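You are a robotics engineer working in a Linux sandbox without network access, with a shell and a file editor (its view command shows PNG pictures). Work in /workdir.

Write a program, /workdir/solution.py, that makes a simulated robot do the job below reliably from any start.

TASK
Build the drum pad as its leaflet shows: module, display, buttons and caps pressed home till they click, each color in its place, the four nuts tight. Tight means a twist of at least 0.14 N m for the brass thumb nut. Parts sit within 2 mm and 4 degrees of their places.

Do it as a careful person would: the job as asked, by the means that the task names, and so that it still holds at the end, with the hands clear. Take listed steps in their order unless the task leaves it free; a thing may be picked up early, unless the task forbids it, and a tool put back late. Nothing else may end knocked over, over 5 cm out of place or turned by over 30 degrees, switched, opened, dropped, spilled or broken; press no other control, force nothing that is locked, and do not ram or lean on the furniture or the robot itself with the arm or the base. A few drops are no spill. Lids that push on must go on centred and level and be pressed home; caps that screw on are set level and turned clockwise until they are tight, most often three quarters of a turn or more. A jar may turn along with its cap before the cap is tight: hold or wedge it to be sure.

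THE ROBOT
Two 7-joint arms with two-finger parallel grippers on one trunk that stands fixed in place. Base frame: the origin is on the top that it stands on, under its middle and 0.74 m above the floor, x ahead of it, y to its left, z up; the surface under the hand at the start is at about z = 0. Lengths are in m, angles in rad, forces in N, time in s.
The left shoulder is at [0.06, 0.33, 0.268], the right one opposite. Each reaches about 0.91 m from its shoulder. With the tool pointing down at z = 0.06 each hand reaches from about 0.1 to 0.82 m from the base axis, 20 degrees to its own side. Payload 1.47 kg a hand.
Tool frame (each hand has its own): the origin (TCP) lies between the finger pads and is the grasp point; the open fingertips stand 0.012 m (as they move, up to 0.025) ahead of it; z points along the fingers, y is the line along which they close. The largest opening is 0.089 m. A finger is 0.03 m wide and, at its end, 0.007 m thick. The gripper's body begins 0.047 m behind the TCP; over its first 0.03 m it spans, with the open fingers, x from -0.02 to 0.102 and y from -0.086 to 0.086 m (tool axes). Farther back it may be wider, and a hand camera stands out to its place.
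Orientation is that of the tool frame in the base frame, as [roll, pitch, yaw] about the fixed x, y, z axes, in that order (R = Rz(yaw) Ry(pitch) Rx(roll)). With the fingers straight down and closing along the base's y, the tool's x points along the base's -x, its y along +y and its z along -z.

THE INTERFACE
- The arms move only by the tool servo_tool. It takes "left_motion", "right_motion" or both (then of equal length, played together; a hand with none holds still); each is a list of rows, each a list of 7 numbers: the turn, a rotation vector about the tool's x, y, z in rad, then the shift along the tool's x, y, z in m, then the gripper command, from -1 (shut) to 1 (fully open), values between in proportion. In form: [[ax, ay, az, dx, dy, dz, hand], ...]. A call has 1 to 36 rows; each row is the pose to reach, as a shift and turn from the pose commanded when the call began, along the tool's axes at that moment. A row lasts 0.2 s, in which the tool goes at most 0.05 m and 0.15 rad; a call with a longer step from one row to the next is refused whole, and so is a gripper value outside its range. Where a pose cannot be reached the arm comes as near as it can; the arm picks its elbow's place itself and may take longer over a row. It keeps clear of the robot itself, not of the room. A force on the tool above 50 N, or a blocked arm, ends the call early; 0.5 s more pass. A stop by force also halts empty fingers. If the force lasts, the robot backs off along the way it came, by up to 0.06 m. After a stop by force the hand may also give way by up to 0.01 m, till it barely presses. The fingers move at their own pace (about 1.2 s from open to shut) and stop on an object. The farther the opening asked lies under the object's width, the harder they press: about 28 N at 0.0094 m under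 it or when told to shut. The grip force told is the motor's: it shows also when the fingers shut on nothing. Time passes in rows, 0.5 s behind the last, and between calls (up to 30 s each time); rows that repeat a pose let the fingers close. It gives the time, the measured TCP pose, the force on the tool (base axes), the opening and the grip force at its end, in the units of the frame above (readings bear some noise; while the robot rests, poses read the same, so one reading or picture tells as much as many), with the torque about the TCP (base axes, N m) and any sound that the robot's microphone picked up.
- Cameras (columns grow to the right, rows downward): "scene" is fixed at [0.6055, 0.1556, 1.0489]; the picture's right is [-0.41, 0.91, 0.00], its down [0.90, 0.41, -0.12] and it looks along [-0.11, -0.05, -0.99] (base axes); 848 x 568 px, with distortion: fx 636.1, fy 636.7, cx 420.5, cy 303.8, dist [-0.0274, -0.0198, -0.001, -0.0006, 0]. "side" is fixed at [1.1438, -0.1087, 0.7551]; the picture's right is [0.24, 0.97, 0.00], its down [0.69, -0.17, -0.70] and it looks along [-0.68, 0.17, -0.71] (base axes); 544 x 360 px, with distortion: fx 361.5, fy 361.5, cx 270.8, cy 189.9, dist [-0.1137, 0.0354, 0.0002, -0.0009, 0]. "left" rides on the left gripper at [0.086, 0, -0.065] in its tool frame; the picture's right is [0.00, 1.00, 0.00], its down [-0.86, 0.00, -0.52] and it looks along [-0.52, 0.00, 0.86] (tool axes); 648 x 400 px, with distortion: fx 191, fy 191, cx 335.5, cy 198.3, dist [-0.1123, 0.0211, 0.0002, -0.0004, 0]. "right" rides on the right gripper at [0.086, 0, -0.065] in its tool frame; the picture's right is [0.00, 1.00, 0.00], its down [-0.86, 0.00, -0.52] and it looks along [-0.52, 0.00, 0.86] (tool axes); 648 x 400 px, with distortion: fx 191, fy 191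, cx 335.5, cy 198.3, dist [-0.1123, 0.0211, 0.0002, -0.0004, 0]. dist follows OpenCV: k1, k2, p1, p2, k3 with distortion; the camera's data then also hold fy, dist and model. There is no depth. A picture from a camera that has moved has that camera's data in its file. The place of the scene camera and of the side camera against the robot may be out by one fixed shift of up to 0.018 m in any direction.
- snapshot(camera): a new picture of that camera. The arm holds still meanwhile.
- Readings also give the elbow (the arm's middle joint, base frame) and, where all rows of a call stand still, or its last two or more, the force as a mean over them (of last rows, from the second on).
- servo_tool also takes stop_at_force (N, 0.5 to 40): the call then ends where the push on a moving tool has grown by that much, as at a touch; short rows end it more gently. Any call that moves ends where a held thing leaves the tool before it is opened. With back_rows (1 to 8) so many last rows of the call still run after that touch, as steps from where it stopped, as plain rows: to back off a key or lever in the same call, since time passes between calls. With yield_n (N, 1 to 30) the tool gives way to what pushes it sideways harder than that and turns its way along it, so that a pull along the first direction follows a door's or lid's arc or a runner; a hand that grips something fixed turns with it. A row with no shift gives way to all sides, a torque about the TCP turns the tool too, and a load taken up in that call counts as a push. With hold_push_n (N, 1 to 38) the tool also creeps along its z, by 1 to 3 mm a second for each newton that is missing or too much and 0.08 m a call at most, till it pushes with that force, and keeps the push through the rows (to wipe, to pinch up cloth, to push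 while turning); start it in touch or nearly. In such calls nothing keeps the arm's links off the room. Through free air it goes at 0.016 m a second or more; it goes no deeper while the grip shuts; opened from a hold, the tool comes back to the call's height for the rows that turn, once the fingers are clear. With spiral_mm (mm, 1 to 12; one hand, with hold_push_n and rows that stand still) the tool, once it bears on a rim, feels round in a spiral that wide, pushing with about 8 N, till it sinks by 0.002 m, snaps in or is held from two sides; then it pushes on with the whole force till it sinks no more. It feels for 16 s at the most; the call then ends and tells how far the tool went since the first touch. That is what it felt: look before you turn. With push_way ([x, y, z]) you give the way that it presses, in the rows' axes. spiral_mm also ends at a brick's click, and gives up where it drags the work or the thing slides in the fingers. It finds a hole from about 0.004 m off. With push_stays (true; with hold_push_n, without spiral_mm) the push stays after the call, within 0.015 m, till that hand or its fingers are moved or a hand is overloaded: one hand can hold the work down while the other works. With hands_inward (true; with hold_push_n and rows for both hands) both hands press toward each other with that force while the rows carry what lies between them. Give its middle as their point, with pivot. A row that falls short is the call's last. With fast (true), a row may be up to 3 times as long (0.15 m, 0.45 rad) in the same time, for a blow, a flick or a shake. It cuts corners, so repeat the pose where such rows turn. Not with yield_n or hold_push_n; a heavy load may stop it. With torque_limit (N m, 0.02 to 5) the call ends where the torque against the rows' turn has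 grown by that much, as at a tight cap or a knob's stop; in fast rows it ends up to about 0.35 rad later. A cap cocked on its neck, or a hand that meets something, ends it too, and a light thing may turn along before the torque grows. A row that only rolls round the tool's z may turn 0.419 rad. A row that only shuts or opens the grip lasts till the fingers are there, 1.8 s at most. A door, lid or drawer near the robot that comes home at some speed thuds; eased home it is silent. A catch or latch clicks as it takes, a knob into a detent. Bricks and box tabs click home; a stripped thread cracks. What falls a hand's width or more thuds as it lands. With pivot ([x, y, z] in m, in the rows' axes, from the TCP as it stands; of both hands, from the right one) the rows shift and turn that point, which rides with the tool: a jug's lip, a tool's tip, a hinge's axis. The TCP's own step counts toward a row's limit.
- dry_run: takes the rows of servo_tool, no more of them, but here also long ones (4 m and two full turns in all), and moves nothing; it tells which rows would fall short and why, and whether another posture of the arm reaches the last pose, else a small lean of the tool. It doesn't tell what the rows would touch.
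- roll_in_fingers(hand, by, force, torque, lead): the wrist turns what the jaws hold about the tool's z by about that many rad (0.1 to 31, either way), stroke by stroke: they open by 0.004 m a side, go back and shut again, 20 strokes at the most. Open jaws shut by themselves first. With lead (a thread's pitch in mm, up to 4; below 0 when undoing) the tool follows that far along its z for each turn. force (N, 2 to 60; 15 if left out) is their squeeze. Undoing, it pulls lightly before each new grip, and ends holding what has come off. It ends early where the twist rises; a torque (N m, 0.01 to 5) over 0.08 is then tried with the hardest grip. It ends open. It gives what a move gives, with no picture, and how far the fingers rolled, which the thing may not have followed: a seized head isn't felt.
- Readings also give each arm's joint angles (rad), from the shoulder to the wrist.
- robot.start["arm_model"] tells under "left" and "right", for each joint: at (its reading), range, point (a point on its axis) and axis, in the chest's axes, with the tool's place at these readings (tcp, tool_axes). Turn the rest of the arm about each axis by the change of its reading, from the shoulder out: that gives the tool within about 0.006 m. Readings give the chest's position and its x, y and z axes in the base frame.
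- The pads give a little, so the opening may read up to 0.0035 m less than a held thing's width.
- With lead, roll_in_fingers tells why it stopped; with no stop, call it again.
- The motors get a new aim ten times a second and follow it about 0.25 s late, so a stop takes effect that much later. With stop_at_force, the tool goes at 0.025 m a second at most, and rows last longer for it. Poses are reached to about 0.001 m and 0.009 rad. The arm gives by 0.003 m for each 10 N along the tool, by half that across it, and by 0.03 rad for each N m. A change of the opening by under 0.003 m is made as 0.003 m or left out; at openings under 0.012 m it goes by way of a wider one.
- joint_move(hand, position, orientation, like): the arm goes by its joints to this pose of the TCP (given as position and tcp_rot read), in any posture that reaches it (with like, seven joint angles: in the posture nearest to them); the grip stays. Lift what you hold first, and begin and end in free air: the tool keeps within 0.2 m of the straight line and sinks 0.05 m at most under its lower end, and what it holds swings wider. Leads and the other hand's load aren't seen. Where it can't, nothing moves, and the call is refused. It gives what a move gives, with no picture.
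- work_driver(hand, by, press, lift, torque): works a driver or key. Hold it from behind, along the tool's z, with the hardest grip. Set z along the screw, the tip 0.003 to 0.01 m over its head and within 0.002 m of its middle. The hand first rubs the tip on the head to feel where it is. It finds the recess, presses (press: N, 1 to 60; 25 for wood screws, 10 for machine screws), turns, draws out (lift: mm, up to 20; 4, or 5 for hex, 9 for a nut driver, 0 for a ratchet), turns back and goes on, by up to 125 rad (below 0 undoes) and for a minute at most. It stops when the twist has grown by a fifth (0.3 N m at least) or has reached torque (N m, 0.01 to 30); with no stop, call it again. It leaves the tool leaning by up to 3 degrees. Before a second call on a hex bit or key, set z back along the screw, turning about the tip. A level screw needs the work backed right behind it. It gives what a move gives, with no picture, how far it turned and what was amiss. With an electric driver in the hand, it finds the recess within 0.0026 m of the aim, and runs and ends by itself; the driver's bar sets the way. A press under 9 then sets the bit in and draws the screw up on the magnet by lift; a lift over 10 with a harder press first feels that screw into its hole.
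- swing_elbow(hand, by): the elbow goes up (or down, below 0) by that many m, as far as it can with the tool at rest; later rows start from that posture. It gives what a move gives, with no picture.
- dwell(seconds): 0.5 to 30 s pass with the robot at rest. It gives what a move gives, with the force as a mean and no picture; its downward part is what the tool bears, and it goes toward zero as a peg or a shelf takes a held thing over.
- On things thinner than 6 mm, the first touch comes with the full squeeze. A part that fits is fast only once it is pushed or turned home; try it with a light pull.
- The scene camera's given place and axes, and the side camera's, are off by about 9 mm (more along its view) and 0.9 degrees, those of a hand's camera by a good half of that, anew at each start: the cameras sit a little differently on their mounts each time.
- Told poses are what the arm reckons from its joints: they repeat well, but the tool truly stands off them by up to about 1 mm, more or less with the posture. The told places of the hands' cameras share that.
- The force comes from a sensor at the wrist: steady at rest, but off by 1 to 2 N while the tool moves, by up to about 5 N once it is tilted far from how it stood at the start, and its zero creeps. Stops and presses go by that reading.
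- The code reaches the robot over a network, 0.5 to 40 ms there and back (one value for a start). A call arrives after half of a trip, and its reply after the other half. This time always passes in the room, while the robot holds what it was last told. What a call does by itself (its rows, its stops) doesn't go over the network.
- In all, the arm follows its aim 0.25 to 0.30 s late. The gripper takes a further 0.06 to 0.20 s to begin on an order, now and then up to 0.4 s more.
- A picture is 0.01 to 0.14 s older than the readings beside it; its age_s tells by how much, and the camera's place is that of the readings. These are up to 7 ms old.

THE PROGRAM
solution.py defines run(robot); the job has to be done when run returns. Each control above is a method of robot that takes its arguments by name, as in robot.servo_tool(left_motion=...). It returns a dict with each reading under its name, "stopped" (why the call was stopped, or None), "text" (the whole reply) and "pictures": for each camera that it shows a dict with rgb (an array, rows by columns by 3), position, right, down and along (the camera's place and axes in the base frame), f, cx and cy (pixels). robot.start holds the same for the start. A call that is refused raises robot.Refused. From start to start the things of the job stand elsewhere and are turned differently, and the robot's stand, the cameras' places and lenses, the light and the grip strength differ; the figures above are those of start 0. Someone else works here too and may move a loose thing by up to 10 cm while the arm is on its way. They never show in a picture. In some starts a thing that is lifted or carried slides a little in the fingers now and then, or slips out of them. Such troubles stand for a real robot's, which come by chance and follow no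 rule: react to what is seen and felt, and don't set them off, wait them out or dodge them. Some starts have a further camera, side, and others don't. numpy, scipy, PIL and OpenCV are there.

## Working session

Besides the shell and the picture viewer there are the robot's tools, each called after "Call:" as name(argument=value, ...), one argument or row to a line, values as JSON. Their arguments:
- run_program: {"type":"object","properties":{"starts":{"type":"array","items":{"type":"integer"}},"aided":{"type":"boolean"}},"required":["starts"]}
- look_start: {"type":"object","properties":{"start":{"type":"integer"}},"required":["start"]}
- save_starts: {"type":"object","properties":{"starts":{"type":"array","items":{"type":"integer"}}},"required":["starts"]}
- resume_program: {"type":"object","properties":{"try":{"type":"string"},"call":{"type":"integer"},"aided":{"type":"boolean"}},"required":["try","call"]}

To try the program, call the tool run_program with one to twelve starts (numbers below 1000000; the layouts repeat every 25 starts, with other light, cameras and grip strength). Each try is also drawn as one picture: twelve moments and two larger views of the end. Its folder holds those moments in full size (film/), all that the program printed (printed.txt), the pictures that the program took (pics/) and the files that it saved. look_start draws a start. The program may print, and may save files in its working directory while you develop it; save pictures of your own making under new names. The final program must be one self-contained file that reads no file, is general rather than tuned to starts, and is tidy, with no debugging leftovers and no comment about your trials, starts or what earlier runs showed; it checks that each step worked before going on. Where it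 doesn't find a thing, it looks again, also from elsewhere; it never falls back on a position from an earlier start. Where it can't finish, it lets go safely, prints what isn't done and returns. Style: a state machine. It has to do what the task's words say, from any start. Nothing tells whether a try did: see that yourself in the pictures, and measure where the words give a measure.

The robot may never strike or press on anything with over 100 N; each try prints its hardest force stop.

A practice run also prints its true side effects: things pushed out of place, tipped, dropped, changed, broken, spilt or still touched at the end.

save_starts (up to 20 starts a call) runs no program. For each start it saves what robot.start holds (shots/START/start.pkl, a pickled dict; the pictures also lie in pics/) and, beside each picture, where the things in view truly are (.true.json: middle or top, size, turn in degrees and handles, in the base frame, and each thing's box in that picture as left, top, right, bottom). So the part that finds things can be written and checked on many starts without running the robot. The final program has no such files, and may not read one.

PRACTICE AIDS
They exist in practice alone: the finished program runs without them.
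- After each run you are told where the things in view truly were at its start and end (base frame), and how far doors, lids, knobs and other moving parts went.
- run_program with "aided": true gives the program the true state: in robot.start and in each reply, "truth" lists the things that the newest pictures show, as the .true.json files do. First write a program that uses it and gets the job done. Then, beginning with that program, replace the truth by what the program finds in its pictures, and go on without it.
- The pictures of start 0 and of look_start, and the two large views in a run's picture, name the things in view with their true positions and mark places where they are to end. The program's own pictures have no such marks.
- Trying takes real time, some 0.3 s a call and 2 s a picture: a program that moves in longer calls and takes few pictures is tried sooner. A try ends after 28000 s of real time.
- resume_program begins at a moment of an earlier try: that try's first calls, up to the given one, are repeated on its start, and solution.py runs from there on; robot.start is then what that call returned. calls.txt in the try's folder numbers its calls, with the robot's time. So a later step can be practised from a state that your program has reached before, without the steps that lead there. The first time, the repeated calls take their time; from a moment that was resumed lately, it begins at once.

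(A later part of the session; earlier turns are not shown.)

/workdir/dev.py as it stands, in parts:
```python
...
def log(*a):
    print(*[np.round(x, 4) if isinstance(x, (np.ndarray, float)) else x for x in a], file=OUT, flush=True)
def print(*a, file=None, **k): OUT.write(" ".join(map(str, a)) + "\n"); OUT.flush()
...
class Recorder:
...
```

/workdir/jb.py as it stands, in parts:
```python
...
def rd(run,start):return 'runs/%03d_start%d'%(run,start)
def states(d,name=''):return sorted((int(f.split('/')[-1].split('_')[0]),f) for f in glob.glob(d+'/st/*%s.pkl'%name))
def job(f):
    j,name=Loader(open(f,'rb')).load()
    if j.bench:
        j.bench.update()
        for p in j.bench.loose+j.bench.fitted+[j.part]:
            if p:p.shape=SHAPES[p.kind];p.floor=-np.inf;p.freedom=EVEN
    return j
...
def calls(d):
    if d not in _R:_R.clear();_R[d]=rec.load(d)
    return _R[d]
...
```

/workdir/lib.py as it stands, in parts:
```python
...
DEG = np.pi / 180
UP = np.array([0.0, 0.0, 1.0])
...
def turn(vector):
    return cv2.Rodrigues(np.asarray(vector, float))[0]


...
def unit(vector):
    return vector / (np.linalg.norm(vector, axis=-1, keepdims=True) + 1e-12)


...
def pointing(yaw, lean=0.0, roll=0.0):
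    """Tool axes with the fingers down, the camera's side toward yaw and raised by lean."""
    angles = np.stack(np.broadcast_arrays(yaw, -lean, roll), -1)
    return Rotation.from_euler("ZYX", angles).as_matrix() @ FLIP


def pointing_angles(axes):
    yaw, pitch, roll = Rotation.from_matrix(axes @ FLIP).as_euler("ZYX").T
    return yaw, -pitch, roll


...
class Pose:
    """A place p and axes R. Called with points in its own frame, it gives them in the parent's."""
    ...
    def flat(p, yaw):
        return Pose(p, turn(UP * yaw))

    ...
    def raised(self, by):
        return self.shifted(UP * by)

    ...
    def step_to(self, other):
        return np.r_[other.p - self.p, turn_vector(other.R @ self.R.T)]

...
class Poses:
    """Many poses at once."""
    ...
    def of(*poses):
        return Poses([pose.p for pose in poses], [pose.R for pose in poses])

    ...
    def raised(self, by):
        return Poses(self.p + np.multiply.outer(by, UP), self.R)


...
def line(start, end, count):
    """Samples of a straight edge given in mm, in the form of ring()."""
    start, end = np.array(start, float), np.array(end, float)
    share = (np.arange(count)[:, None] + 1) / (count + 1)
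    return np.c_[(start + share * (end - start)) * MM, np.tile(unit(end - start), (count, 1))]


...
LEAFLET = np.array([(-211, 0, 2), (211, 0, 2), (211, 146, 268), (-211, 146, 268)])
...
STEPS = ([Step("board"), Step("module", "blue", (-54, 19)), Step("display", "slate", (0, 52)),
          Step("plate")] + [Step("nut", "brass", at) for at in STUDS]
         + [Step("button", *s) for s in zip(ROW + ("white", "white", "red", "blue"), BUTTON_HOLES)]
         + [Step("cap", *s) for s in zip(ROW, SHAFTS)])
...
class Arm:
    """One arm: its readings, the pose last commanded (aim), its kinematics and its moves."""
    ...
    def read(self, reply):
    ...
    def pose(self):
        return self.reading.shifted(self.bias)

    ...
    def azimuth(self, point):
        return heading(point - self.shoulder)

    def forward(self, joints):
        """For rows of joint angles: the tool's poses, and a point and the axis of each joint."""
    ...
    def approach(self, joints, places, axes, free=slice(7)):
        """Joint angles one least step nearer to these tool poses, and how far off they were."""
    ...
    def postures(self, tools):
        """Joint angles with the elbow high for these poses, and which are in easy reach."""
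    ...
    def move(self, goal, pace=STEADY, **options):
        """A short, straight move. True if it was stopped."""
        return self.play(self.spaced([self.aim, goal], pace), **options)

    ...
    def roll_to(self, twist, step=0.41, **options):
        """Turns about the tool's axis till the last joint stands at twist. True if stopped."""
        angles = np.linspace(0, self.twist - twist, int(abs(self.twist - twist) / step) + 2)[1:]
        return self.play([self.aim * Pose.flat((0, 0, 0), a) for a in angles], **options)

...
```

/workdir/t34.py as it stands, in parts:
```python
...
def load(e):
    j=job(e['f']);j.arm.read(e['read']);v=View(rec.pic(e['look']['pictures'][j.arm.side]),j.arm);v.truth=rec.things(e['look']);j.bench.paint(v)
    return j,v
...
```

View /workdir/v/a.png

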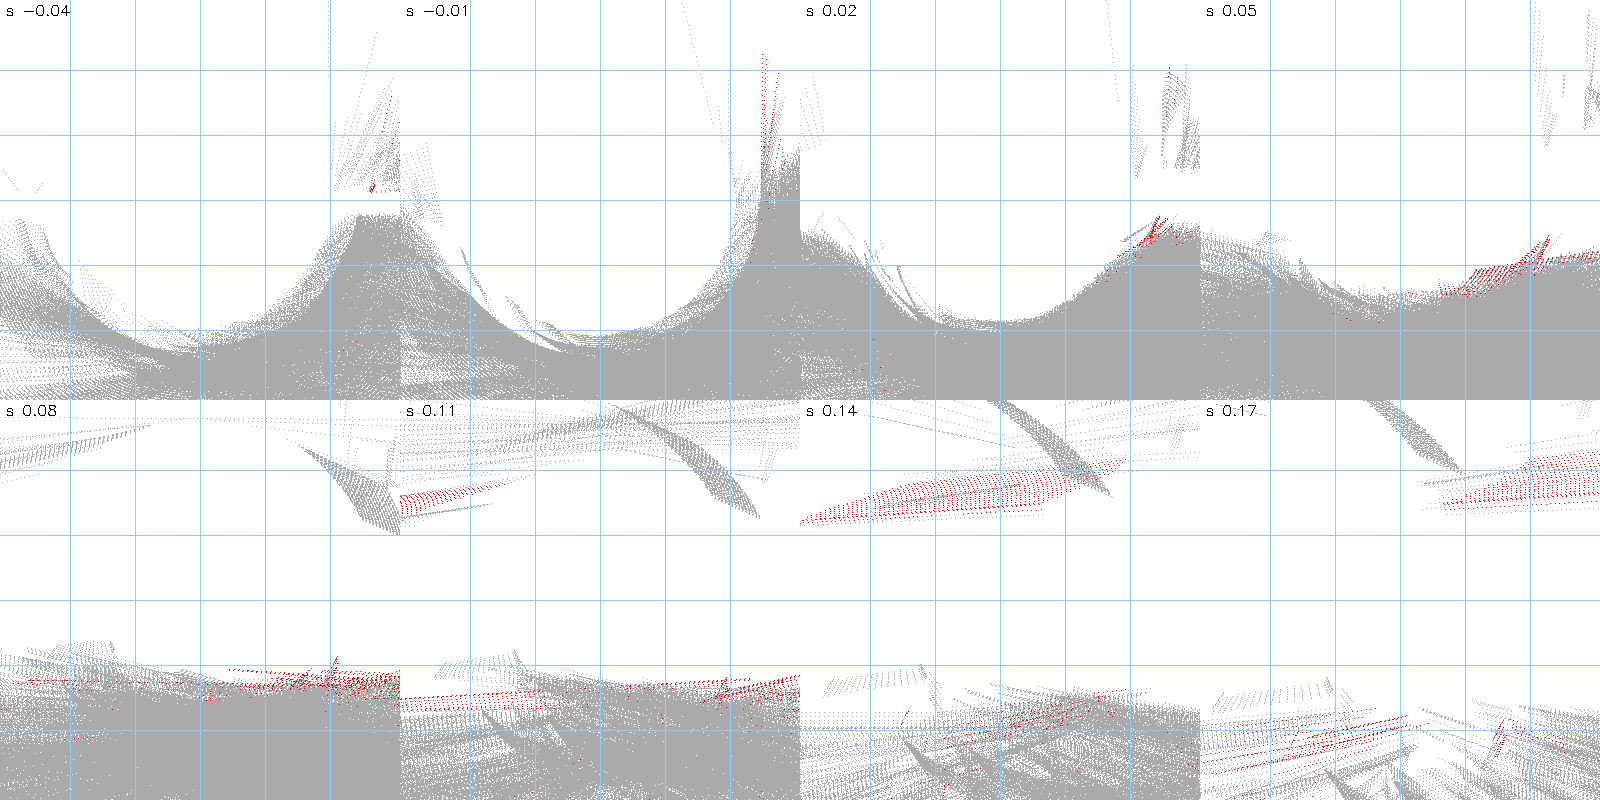

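```bash
cd /workdir && cat > t55.py <<'E'
from jb import *
for run,st,ks in ((18,55,range(911,918)),(18,56,range(412,417)),(19,67,range(738,743)),(19,63,range(762,765))):
    d=rd(run,st);r=calls(d);j=job(states(d)[5][1]);a=j.arms[0];a.bias*=0
    for k in ks:
        if 'right_motion' not in r[k][1] and r[k][0]!='swing_elbow':continue
        i=k-1
        while 'left_position' not in r[i][2]:i-=1
        a.read(r[i][2]);q=a.joints[None];p0=a.pose
        for row in r[k][1].get('right_motion',[]):
            P=p0*Pose(row[3:6],turn(np.array(row[:3])))
            for _ in range(2):q,_=a.approach(q,P.p,P.R)
        a.read(r[k][2])
        print(st,k,r[k][0][:5],len(r[k][1].get('right_motion',[])),a.pose.p,(np.array(pointing_angles(a.pose.R))/DEG).round(),a.joints,'pred',q[0][[0,2,4]],'canon',a.postures(Poses.of(a.pose))[0][0][[0,1,4,5]])
E
python3 t55.py
```

```text
55 911 servo 10 [0.56 0.09 0.04] [ 83. -15.  -0.] [ 0.6   1.1   0.34  0.91 -0.47  1.41 -0.52] pred [ 0.6   0.35 -0.47] canon [ 0.76  1.07 -0.17  1.36]
55 912 servo 1 [0.56 0.09 0.04] [ 83. -15.  -0.] [ 0.6   1.1   0.34  0.91 -0.47  1.41 -0.52] pred [ 0.6   0.34 -0.47] canon [ 0.76  1.07 -0.17  1.36]
55 913 servo 7 [0.61 0.17 0.12] [87. 41. -0.] [ 0.07  1.02  0.83  1.4  -0.14  0.51 -0.96] pred [ 0.08  0.81 -0.12] canon [0.64 0.82 0.91 0.69]
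55 914 swing 0 [0.61 0.17 0.12] [87. 41. -0.] [ 0.43  0.83  0.3   1.38  0.62  0.59 -1.39] pred [ 0.07  0.83 -0.14] canon [0.64 0.82 0.91 0.69]
55 915 servo 2 [0.61 0.17 0.11] [89. 69. -1.] [ 0.04  1.04  0.77  1.45  1.09  0.51 -2.15] pred [0.03 0.8  1.05] canon [0.54 0.88 1.67 0.91]
55 916 swing 0 [0.61 0.17 0.11] [89. 69. -1.] [ 0.33  0.9   0.32  1.43  1.47  0.75 -2.24] pred [0.04 0.77 1.09] canon [0.54 0.88 1.67 0.91]
55 917 servo 3 [0.61 0.17 0.09] [89. 69. -1.] [ 0.33  0.94  0.33  1.42  1.48  0.75 -2.27] pred [0.33 0.32 1.48] canon [0.54 0.91 1.68 0.91]
56 412 servo 2 [0.53 0.21 0.12] [85. 48.  0.] [ 0.19  0.83  0.75  1.7   0.51  0.2  -1.38] pred [0.2  0.74 0.55] canon [0.78 0.68 1.32 0.53]
56 413 swing 0 [0.53 0.21 0.12] [85. 48.  0.] [ 0.42  0.73  0.48  1.65  0.95  0.33 -1.65] pred [0.19 0.75 0.51] canon [0.78 0.68 1.32 0.53]
56 414 servo 2 [0.48 0.26 0.11] [101.  69.  -1.] [ 0.2   1.01  0.81  1.53  1.11  0.48 -2.19] pred [0.21 0.8  1.12] canon [0.75 0.83 1.68 0.91]
56 415 swing 0 [0.49 0.26 0.11] [101.  69.  -0.] [ 0.46  0.88  0.4   1.51  1.45  0.71 -2.27] pred [0.2  0.81 1.11] canon [0.74 0.83 1.68 0.92]
56 416 servo 3 [0.48 0.26 0.09] [100.  69.  -0.] [ 0.46  0.91  0.41  1.49  1.46  0.71 -2.3 ] pred [0.46 0.4  1.46] canon [0.75 0.87 1.7  0.92]
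67 738 servo 8 [0.46 0.23 0.12] [101.  41.  -0.] [ 0.08  0.92  0.94  1.7  -0.14  0.42 -1.02] pred [ 0.08  0.94 -0.15] canon [0.83 0.64 1.02 0.68]
67 739 swing 0 [0.46 0.23 0.12] [101.  41.  -0.] [ 0.49  0.68  0.43  1.66  0.68  0.52 -1.54] pred [ 0.08  0.94 -0.14] canon [0.83 0.64 1.02 0.67]
67 740 servo 2 [0.46 0.26 0.11] [103.  69.  -1.] [ 0.15  1.03  0.89  1.6   1.07  0.43 -2.2 ] pred [0.16 0.87 1.09] canon [0.77 0.79 1.7  0.92]
67 741 swing 0 [0.46 0.26 0.11] [103.  69.  -1.] [ 0.48  0.84  0.4   1.57  1.49  0.72 -2.31] pred [0.15 0.89 1.07] canon [0.76 0.8  1.7  0.92]
67 742 servo 3 [0.46 0.26 0.09] [103.  69.  -1.] [ 0.48  0.88  0.4   1.55  1.49  0.72 -2.34] pred [0.48 0.4  1.5 ] canon [0.76 0.83 1.71 0.93]
63 762 swing 0 [0.7  0.06 0.12] [81. 50.  0.] [ 0.14  0.9   0.39  1.33  0.78  0.65 -1.66] pred [-0.05  0.69  0.42] canon [0.39 0.86 1.12 0.81]
63 763 servo 7 [0.57 0.08 0.1 ] [115.  67.   0.] [-0.05  1.01  0.61  1.41  0.74  1.1  -2.11] pred [-0.04  0.59  0.76] canon [0.35 0.92 1.2  1.37]
63 764 swing 0 [0.57 0.08 0.1 ] [115.  66.  -0.] [ 0.23  0.93  0.18  1.37  1.07  1.28 -2.23] pred [-0.05  0.61  0.74] canon [0.35 0.92 1.2  1.37]
```

```bash
cd /workdir && grep -h " joint n0" runs/*/out.txt | cut -c1-260 | head -5; cat > t56.py <<'E'
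from jb import *
import pickle
D=pickle.load(open('lean.pkl','rb'))
j=job(states(rd(19,67))[5][1]);a=j.arms[0]
def gap(Q,leaf):
    _,P,A=a.forward(Q)
    edge=Pose.flat(*leaf)(line(LEAFLET[2],LEAFLET[3],70)[:,:3])
    s=unit(P[:,2]-P[:,1]);w=A[:,1];t=np.linspace(0,1,12)[:,None]
    C=P[:,1:2]+s[:,None]*(-.025+.165*t)+w[:,None]*(.055+.03*t)
    return (np.linalg.norm(C[:,:,None]-edge,axis=3)-(.037+.037*t)).min((1,2))*1000
seen=set()
for e in D:
    if e['hit'] and e['d']>'runs/018' and len(e['Q'])>2 or e['hit'] and e['d']>'runs/018' and (e['d'],e['k']-1) not in seen:
        a.zero,a.pivots,a.hinges,a.shoulder=e['zero'],e['pivots'],e['hinges'],e['shoulder']
        g=gap(e['Q'],e['leaf']);q=e['Q'][[g.argmin()]];T=a.forward(q)[0]
        out=[];hs=[]
        for q3 in (.6,.3,0,-.3,-.6):
            qq=q.copy()
            for x in np.linspace(q[0,2],q3,12):
                qq[0,2]=x
                for _ in range(3):qq,err=a.approach(qq,T.p,T.R,[0,1,3,4,5,6])
            out.append(gap(qq,e['leaf'])[0]);hs.append(a.forward(qq)[1][0,3,2])
        print(e['d'][5:],e['k'],e['hit'][1],'N gap %.0f'%g.min(),q[0,:6],np.round(out),'top at',(.6,.3,0,-.3,-.6)[np.argmax(hs)])
    if e['hit']:seen.add((e['d'],e['k']))
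E
python3 t56.py
```

```text
     #354 505.6 r joint n0 [ 305.  -444.9  358.7] w88.8 F [-0.9, -0.6, -0.9] Tz -0.03 {'hand': 'right', 'position': [0.3048, -0.4445, 0.3584], 'like': [-0.444105885923471, -0.6977663885566191, 0.0, 2.2614521343211758, 0.005565142908302832, 1.5760088542731971, 
018_start50 1422 13 N gap -7 [0.45 1.07 0.64 1.35 0.57 1.37] [-5. 10. 22. 32. 41.] top at 0
018_start54 905 5 N gap -6 [-1.22  1.1   1.26  2.15  0.64 -0.6 ] [16. 22. 29. 35. 36.] top at 0
018_start55 913 13 N gap -4 [ 0.07  1.02  0.83  1.4  -0.14  0.51] [12. 31. 49. 63. 75.] top at 0
018_start55 915 20 N gap -7 [0.03 1.05 0.8  1.47 1.05 0.49] [ 2. 18. 34. 49. 62.] top at 0
018_start56 414 32 N gap -3 [0.2  1.01 0.81 1.53 1.11 0.48] [12. 34. 54. 72. 87.] top at 0
018_start56 619 26 N gap -6 [0.1  1.   0.76 1.52 1.16 0.51] [ 4. 23. 41. 56. 70.] top at 0
018_start56 674 28 N gap -4 [0.16 1.   0.59 1.43 1.28 0.6 ] [-4. 12. 27. 41. 54.] top at 0
018_start58 409 6 N gap 3 [-0.5   0.72  0.58  2.08  1.66  0.76] [ 3. 10. 24. 37. 48.] top at 0
018_start58 412 7 N gap 2 [-0.5   0.73  0.57  2.07  1.67  0.76] [ 2.  9. 22. 36. 46.] top at 0
018_start59 175 20 N gap 2 [-2.48 -1.2   2.34  0.75  0.75  1.4 ] [-10.   5.  21.  36.  47.] top at 0.6
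018_start59 825 22 N gap 1 [0.3  1.06 0.69 1.37 0.69 1.11] [ 6. 20. 30. 37. 41.] top at 0
018_start59 829 7 N gap -4 [0.5  1.11 0.39 1.28 0.92 1.2 ] [-14.  -0.   9.  17.  22.] top at 0
018_start59 831 5 N gap -4 [0.5  1.11 0.39 1.28 0.92 1.2 ] [-14.  -0.   9.  17.  22.] top at 0
018_start59 877 16 N gap -3 [0.35 1.09 0.63 1.35 0.75 1.12] [-1. 12. 22. 30. 35.] top at 0
018_start59 964 8 N gap -1 [ 0.22  1.06  0.13  1.03 -0.16  0.85] [-11.  -3.   0.  -1.  -7.] top at 0
019_start61 736 11 N gap -3 [0.08 1.02 0.73 1.45 1.15 0.53] [ 5. 22. 38. 53. 66.] top at 0
019_start61 795 6 N gap 3 [-0.87  0.78  0.91  1.97  0.98  0.53] [14. 25. 37. 49. 57.] top at 0
019_start61 834 5 N gap 2 [-0.95  0.78  1.    2.03  0.81  0.47] [17. 28. 41. 53. 64.] top at 0
019_start62 6 5 N gap 11 [-0.46  0.57  0.61  1.65 -0.36  1.04] [11. 14. 20. 26. 32.] top at 0
019_start63 185 5 N gap 12 [-1.02  0.65  1.17  2.06 -0.76  0.94] [ 37.  53.  71.  89. 105.] top at 0
019_start63 492 5 N gap -2 [ 0.09  1.04  0.34  0.99 -0.37  1.41] [-13.  -1.   8.  15.  19.] top at 0
019_start63 763 13 N gap -2 [-0.05  1.01  0.61  1.41  0.74  1.1 ] [-2. 13. 26. 37. 46.] top at 0
019_start65 359 7 N gap -2 [-0.64  0.67  0.74  2.12  1.6   0.69] [ 3. 17. 31. 46. 59.] top at 0
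019_start66 745 8 N gap 1 [ 0.63  0.97  0.26  1.22 -0.46  0.77] [-10.  -0.  12.  25.  36.] top at 0
019_start66 747 8 N gap 1 [ 0.63  0.97  0.26  1.22 -0.46  0.77] [-10.  -0.  12.  25.  36.] top at 0
019_start67 540 4 N gap 3 [-0.54  0.58  0.57  1.77 -0.38  0.91] [ 2. 14. 27. 41. 51.] top at 0
019_start67 585 5 N gap -6 [-0.21  0.9   1.05  1.63 -0.84  1.13] [23. 42. 60. 77. 91.] top at 0
019_start67 595 9 N gap -7 [-0.22  0.9   1.06  1.64 -0.86  1.12] [23. 42. 61. 78. 91.] top at 0
019_start67 597 8 N gap -6 [-0.21  0.9   1.05  1.63 -0.85  1.13] [22. 42. 60. 77. 91.] top at 0
019_start67 600 5 N gap -7 [-0.22  0.9   1.06  1.64 -0.85  1.13] [23. 42. 61. 77. 91.] top at 0
019_start67 602 5 N gap -7 [-0.22  0.9   1.05  1.64 -0.85  1.12] [23. 42. 61. 77. 91.] top at 0
019_start67 605 6 N gap -7 [-0.22  0.9   1.06  1.64 -0.86  1.13] [23. 42. 61. 77. 91.] top at 0
019_start67 607 5 N gap -6 [-0.21  0.9   1.05  1.64 -0.85  1.12] [23. 42. 61. 77. 91.] top at 0
019_start67 610 6 N gap -7 [-0.22  0.91  1.06  1.64 -0.86  1.13] [22. 42. 60. 77. 91.] top at 0
019_start67 612 9 N gap -7 [-0.22  0.9   1.05  1.64 -0.85  1.12] [22. 42. 60. 77. 91.] top at 0
019_start67 615 9 N gap -8 [-0.22  0.91  1.06  1.64 -0.87  1.13] [22. 42. 60. 77. 91.] top at 0
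019_start67 740 23 N gap -8 [0.15 1.03 0.89 1.6  1.07 0.43] [14. 34. 54. 72. 87.] top at 0
019_start67 1216 18 N gap -2 [-0.93  0.62  0.62  2.2  -0.29 -0.27] [-2. -1.  4. 11. 16.] top at 0.3
```

```bash
cd /workdir
cat > e2.py <<'E'
def run(robot):
    robot = Recorder(robot); a = Arm(robot, 'right')
    def post(P, q3):
        q = a.postures(Poses.of(P))[0]
        for x in np.linspace(0, q3, 8):
            q[0, 2] = x
            for _ in range(3): q, e = a.approach(q, P.p, P.R, [0, 1, 3, 4, 5, 6])
        return q[0]
    def jm(P, q3=0):
        q = post(P, q3); t = robot.clock; q0 = a.joints
        try: o = a.read(robot.joint_move(hand='right', position=P.p.tolist(), orientation=Rotation.from_matrix(P.R).as_euler('xyz').tolist(), like=q.tolist()))
        except robot.Refused: return
        a.aim = a.pose
        log('JM dt %.2f maxdq %.2f' % (robot.clock - t, np.abs(q - q0).max()), 'off like', (a.joints - q).round(3), 'err', (a.pose.step_to(P) * 1000).round(1), o['text'].splitlines()[-1][:150])
    A = Pose((0.5, -0.3, 0.25), pointing(0)); B = Pose((0.55, 0.1, 0.25), pointing(1.5, 69 * DEG))
    jm(A); jm(A, -0.3); jm(A, 0.5); jm(A, 0); jm(A.raised(0.02)); jm(B); jm(B, -0.3)
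    a.move(a.aim.raised(-0.05)); log(a.joints)
    jm(Pose((0.6, -0.45, 0.2), pointing(-2.8))); jm(Pose((0.6, -0.45, 0.2), pointing(2.2))); jm(Pose((0.6, -0.45, 0.12), pointing(2.2)))
    jm(Pose((0.45, 0.0, 0.12), pointing(0.5))); jm(Pose((0.45, 0.0, 0.12), pointing(0.5)), -0.4)
    a.roll_to(2.8); log(a.joints); a.roll_to(-2.8); log(a.joints); a.roll_to(2.8); log(a.joints)
    jm(a.home)
    a.read(robot.swing_elbow(hand='right', by=-0.02)); log(a.joints)
    a.read(robot.swing_elbow(hand='right', by=-0.02)); log(a.joints)
E
./build.sh dev.py e2.py; cat build.sh
```

```text
#!/bin/bash
# ./build.sh [extra.py ...] -> solution.py ; always also lib.py
cd /workdir; cat src/*.py > lib.py; cat lib.py "$@" > solution.py
```

Call:
run_program(
  starts=[67],
)

```text
start 67: the program ran to its end; ended at 47 s after 19 calls; force stops 0; side effects: none; picture: runs/020_start67/film.png
truly, at the start (base frame, m): encoder board middle [0.448, 0.175, 0.045], turned 90.0 degrees; face plate middle [0.465, -0.41, 0.025], turned 90.0 degrees; controller module middle [0.658, -0.211, 0.016], turned 175.0 degrees; round display middle [0.584, 0.037, 0.019], turned -145.0 degrees; brass thumb nut middle [0.537, 0.038, 0.016], turned -26.0 degrees; brass thumb nut middle [0.705, -0.383, 0.007], turned 20.0 degrees; brass thumb nut middle [0.631, -0.301, 0.016], turned -39.0 degrees; brass thumb nut middle [0.567, 0.084, 0.016], turned 155.0 degrees; arcade button middle [0.557, 0.148, 0.023], turned -17.0 degrees; arcade button middle [0.643, 0.015, 0.022], turned 59.0 degrees; arcade button middle [0.565, 0.264, 0.023], turned -34.0 degrees; arcade button middle [0.698, -0.157, 0.013], turned -29.0 degrees; arcade button middle [0.651, 0.221, 0.023], turned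 -97.0 degrees; arcade button middle [0.626, -0.042, 0.023], turned 43.0 degrees; arcade button middle [0.469, 0.048, 0.023], turned -85.0 degrees; arcade button middle [0.669, 0.08, 0.021], turned -96.0 degrees
truly, at the end (base frame, m): encoder board middle [0.448, 0.175, 0.045], turned 90.0 degrees; face plate middle [0.465, -0.41, 0.025], turned 90.0 degrees; controller module middle [0.658, -0.211, 0.016], turned 175.0 degrees; round display middle [0.584, 0.037, 0.019], turned -145.0 degrees; brass thumb nut middle [0.537, 0.038, 0.016], turned -26.0 degrees; brass thumb nut middle [0.705, -0.383, 0.007], turned 20.0 degrees; brass thumb nut middle [0.631, -0.301, 0.016], turned -39.0 degrees; brass thumb nut middle [0.567, 0.084, 0.016], turned 155.0 degrees; arcade button middle [0.557, 0.148, 0.023], turned -17.0 degrees; arcade button middle [0.643, 0.015, 0.022], turned 59.0 degrees; arcade button middle [0.565, 0.264, 0.023], turned -34.0 degrees; arcade button middle [0.698, -0.157, 0.013], turned -29.0 degrees; arcade button middle [0.651, 0.221, 0.023], turned -97.0 degrees; arcade button middle [0.626, -0.042, 0.023], turned 43.0 degrees; arcade button middle [0.469, 0.048, 0.023], turned -85.0 degrees; arcade button middle [0.669, 0.08, 0.021], turned -96.0 degrees
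```

```bash
cd /workdir && grep -v "^     #" runs/020_start67/out.txt | cut -c1-250
```

```text
JM dt 3.70 maxdq 2.54 off like [ 0.035  0.003 -0.033 -0.004 -0.005  0.004  0.009] err [-0.3  0.4 -0.2  1.6 -3.   5. ] chest axes: [[1.0, 0.0, 0.0], [0.0, 1.0, 0.0], [0.0, 0.0, 1.0]]
JM dt 1.10 maxdq 0.28 off like [-0.102  0.005  0.098 -0.003  0.01   0.004 -0.006] err [-0.1  0.1 -0.1  1.6 -2.   2. ] chest axes: [[1.0, 0.0, 0.0], [0.0, 1.0, 0.0], [0.0, 0.0, 1.0]]
JM dt 1.60 maxdq 0.73 off like [ 0.031 -0.    -0.029  0.003 -0.004 -0.002  0.004] err [ 0.2 -0.2  0.4  0.6  2.   0. ] chest axes: [[1.0, 0.0, 0.0], [0.0, 1.0, 0.0], [0.0, 0.0, 1.0]]
JM dt 1.30 maxdq 0.49 off like [ 0.004  0.    -0.003  0.001 -0.002 -0.001  0.002] err [-0.1  0.  -0.1  0.6  2.   2. ] chest axes: [[1.0, 0.0, 0.0], [0.0, 1.0, 0.0], [0.0, 0.0, 1.0]]
JM dt 0.80 maxdq 0.06 off like [ 0.002 -0.003 -0.002  0.003 -0.    -0.002  0.002] err [0.5 0.2 0.2 0.6 2.  2. ] chest axes: [[1.0, 0.0, 0.0], [0.0, 1.0, 0.0], [0.0, 0.0, 1.0]]
JM dt 3.20 maxdq 2.21 off like [-0.036  0.003  0.042 -0.003 -0.013 -0.008  0.002] err [-0.1 -0.2  0.4  0.2 -1.3 -2.4] chest axes: [[1.0, 0.0, 0.0], [0.0, 1.0, 0.0], [0.0, 0.0, 1.0]]
JM dt 1.10 maxdq 0.34 off like [-0.058 -0.003  0.066 -0.005 -0.018 -0.016  0.002] err [ 0.2 -0.3 -0.3  0.2 -1.3 -2.4] chest axes: [[1.0, 0.0, 0.0], [0.0, 1.0, 0.0], [0.0, 0.0, 1.0]]
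[ 0.705  0.443 -0.257  1.899  1.731  1.009 -2.243]
JM dt 6.10 maxdq 4.82 off like [ 0.044 -0.001 -0.051  0.003  0.019 -0.003 -0.012] err [ 0.1  0.2  0.1 -1.4  2.7  1. ] chest axes: [[1.0, 0.0, 0.0], [0.0, 1.0, 0.0], [0.0, 0.0, 1.0]]
JM dt 6.30 maxdq 4.99 off like [-0.031 -0.001  0.035  0.001 -0.007 -0.001  0.007] err [ 0.   0.1  0.3 -3.7  1.7  1. ] chest axes: [[1.0, 0.0, 0.0], [0.0, 1.0, 0.0], [0.0, 0.0, 1.0]]
JM dt 1.00 maxdq 0.20 off like [-0.034  0.001  0.037 -0.    -0.014  0.     0.01 ] err [ 0.2  0.5 -0.2 -3.7  1.7  2. ] chest axes: [[1.0, 0.0, 0.0], [0.0, 1.0, 0.0], [0.0, 0.0, 1.0]]
JM dt 3.60 maxdq 2.61 off like [-0.004 -0.001  0.005 -0.    -0.009  0.003  0.007] err [0.  0.3 0.1 4.9 2.7 1. ] chest axes: [[1.0, 0.0, 0.0], [0.0, 1.0, 0.0], [0.0, 0.0, 1.0]]
JM dt 1.20 maxdq 0.41 off like [-0.022  0.     0.025 -0.003 -0.012  0.     0.009] err [-0.5 -0.4  0.   1.4  0.8  1. ] chest axes: [[1.0, 0.0, 0.0], [0.0, 1.0, 0.0], [0.0, 0.0, 1.0]]
[ 0.688  0.267  0.016  2.032 -0.009  0.843 -2.704]
[ 1.405  0.354 -0.75   2.026  0.311  0.873  2.581]
[ 0.691  0.265  0.012  2.033 -0.005  0.841 -2.581]
JM dt 3.70 maxdq 2.58 off like [ 0.003  0.001 -0.005 -0.001 -0.     0.002 -0.002] err [ 0.5  0.3 -0.2 -4.1 -0.3 -0.3] chest axes: [[1.0, -0.0001, 0.0], [0.0001, 1.0, 0.0], [0.0, 0.0, 1.0]]
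[ 0.215 -0.784 -0.394  2.246 -0.272  1.639  0.342]
[ 0.468 -0.873 -0.517  2.232 -0.389  1.702  0.497]
```

```bash
cd /workdir && cat > t57.py <<'E'
from jb import *
import pickle
D=pickle.load(open('lean.pkl','rb'))
j=job(states(rd(19,67))[5][1]);a=j.arms[0]
def gaps(a,Q,leaf,sg=1):
    _,P,A=a.forward(Q)
    edge=Pose.flat(*leaf)(line(LEAFLET[2],LEAFLET[3],50)[:,:3])
    s=unit(P[:,2]-P[:,1]);w=A[:,1]*sg;t=np.linspace(0,1,8)[:,None]
    C=P[:,1:2]+s[:,None]*(-.025+.165*t)+w[:,None]*(.055+.03*t)
    def te(f,l):return np.linalg.norm((P[:,[f]]+np.linspace(0,1,14)[:,None]*(P[:,[l]]-P[:,[f]]))[:,:,None]-edge,axis=3).min((1,2))
    return np.c_[(np.linalg.norm(C[:,:,None]-edge,axis=3)-(.037+.037*t)).min((1,2)),te(1,2),te(3,5)]*1000
def setup(e):a.zero,a.pivots,a.hinges,a.shoulder=e['zero'],e['pivots'],e['hinges'],e['shoulder']
L=[e for e in D if e['side']=='left' and not e['hit']]
best={}
for e in L:
    setup(e);q=e['Q'][-1:];g=np.r_[gaps(a,q,e['leaf'])[0],gaps(a,q,e['leaf'],-1)[0,0]];best[e['d']]=np.minimum(best.get(e['d'],g),g)
print('left min (bulge+, axis, fore, bulge-)',np.min(list(best.values()),0),np.sort(np.array(list(best.values()))[:,3])[:6])
print('forearm hits')
for e in D:
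    if e['hit'] and e['hit'][0]!='upper arm':setup(e);print(e['d'][5:],e['k'],e['side'][0],e['hit'],e['Q'][-1][:6],gaps(a,e['Q'],e['leaf']).min(0).round())
# deviation
rng=np.random.default_rng(0);out=[]
for e in [e for e in D if len(e['Q'])>6 and abs(e['Q'][-1][2])>0.35 and abs(e['Q'][-1][2])<1][::3]:
    setup(e);q=e['Q'][-1:].copy();T=a.forward(q)[0];q0=q.copy()
    for x in np.linspace(q[0,2],0,25):
        n=q.copy();n[0,2]=x
        for _ in range(2):n,err=a.approach(n,T.p,T.R,[0,1,3,4,5,6])
        if np.abs(n-q0).max()>0.5:break
        q=n
    M=a.forward((q+q0)/2)[0];out.append([*np.abs(M.p-T.p)[0]*1000,np.linalg.norm(M.p-T.p)*1000,err[0]*1000,abs(q-q0)[0,2]])
print(len(out));print(np.percentile(out,[10,50,90,100],axis=0))
# nuts
seen=set()
for d in sorted(glob.glob('runs/01[89]_start*')):
    j=job([s for s in states(d) if s[0]>10 and 'survey' not in s[1]][0][1]);s=''
    for st in STEPS:
        if st.kind!='nut':continue
        p=(j.bench.case*st.place).p+UP*0.02
        for a in j.arms:
            T=Poses.of(Pose(p,pointing(a.azimuth(p))));q,ok=a.postures(T)
            if not ok[0]:continue
            G=[]
            for q3 in (-.6,0,.3,.6):
                n=q.copy()
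                for x in np.linspace(0,q3,8):
                    n[0,2]=x
                    for _ in range(2):n,err=a.approach(n,T.p,T.R,[0,1,3,4,5,6])
                g=gaps(a,n,(j.bench.leaflet.p,j.bench.leaflet.yaw))[0];G.append(min(g[0],g[1]-45,g[2]-70))
            if min(G)<15:s+=' %s%s'%(a.side[0],np.round(G).astype(int))
    if s:print(d[-2:],s)
E
python3 t57.py
```

```text
left min (bulge+, axis, fore, bulge-) [ 42.94  80.76 102.99   5.84] [ 5.84  9.5  10.88 13.77 16.3  16.43]
forearm hits
017_start31 226 r ('forearm', 20) [ 1.48  1.21 -0.74  1.14 -0.44  1.4 ] [38. 89. 29.]
017_start31 227 r ('forearm', 19) [ 1.48  1.21 -0.74  1.14 -0.44  1.4 ] [109.  99.  31.]
017_start31 228 r ('forearm', 22) [ 1.48  1.2  -0.74  1.16 -0.44  1.39] [109.  99.  31.]
017_start31 229 r ('forearm', 22) [ 1.22  1.1  -0.26  1.12 -0.85  1.55] [82. 85. 31.]
017_start35 201 r ('forearm', 28) [ 1.76  1.17 -1.09  1.6  -0.44  0.21] [22. 72. 37.]
017_start35 260 l ('forearm', 48) [ 1.54  1.33 -0.98  1.17 -0.57  0.44] [-19. 103.  18.]
017_start35 261 l ('forearm', 48) [ 1.54  1.33 -0.98  1.17 -0.57  0.44] [-19. 120.  18.]
017_start35 262 l ('forearm', 57) [ 1.54  1.32 -0.98  1.17 -0.57  0.45] [-19. 120.  18.]
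017_start35 263 l ('forearm', 35) [ 1.54  1.32 -0.98  1.17 -0.57  0.45] [-18. 120.  21.]
017_start35 264 l ('forearm', 35) [ 1.54  1.31 -0.98  1.18 -0.57  0.45] [-18. 120.  21.]
017_start35 265 l ('forearm', 14) [-0.49  0.6   0.4   2.02  0.81  1.38] [-17. 122.  25.]
017_start37 281 r ('forearm', 8) [-1.02  0.69  0.87  2.1   0.63  0.45] [ 14. 124.  54.]
017_start38 96 r ('forearm', 27) [ 1.66  1.19 -1.    1.53 -0.22  1.22] [60. 98. 27.]
017_start38 97 r ('forearm', 26) [ 1.66  1.19 -1.01  1.53 -0.22  1.22] [142. 125.  27.]
017_start38 98 r ('forearm', 31) [ 1.66  1.18 -1.01  1.52 -0.22  1.23] [142. 125.  27.]
017_start38 99 r ('forearm', 17) [ 1.66  1.18 -1.01  1.52 -0.22  1.23] [142. 125.  29.]
017_start38 100 r ('forearm', 16) [ 1.67  1.16 -1.02  1.53 -0.23  1.24] [142. 125.  29.]
017_start38 101 r ('forearm', 46) [ 1.82  1.14 -1.17  1.97 -0.43  0.51] [142. 125.  30.]
017_start38 103 r ('forearm', 4) [ 1.83  1.12 -1.19  1.97 -0.43  0.52] [142. 125.  30.]
017_start38 104 r ('forearm', 34) [ 1.83  1.15 -1.18  1.97 -0.43  0.5 ] [142. 125.  30.]
017_start38 105 r ('forearm', 7) [ 1.83  1.15 -1.18  1.97 -0.43  0.5 ] [142. 125.  30.]
017_start38 106 r ('forearm', 7) [ 1.84  1.13 -1.19  1.98 -0.43  0.51] [141. 125.  30.]
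017_start38 107 r ('forearm', 51) [ 1.82  1.14 -1.18  1.97 -0.42  0.51] [141. 125.  30.]
017_start38 108 r ('forearm', 5) [ 1.82  1.14 -1.18  1.97 -0.42  0.51] [142. 125.  30.]
017_start38 109 r ('forearm', 5) [ 1.83  1.12 -1.19  1.97 -0.43  0.52] [141. 125.  30.]
017_start38 110 r ('forearm', 43) [ 1.83  1.15 -1.19  1.97 -0.42  0.5 ] [141. 125.  30.]
660
[[ 0.46  0.18  0.97  1.44  0.05  0.36]
 [ 3.    1.05  6.4   7.41  0.13  0.48]
 [ 7.1   3.48 14.12 16.34  0.33  0.5 ]
 [14.04  8.38 30.46 31.3   1.11  0.5 ]]
58  r[44 41 34 15]
60  r[43 47 30 11]
66  r[46 27 16  9]
```

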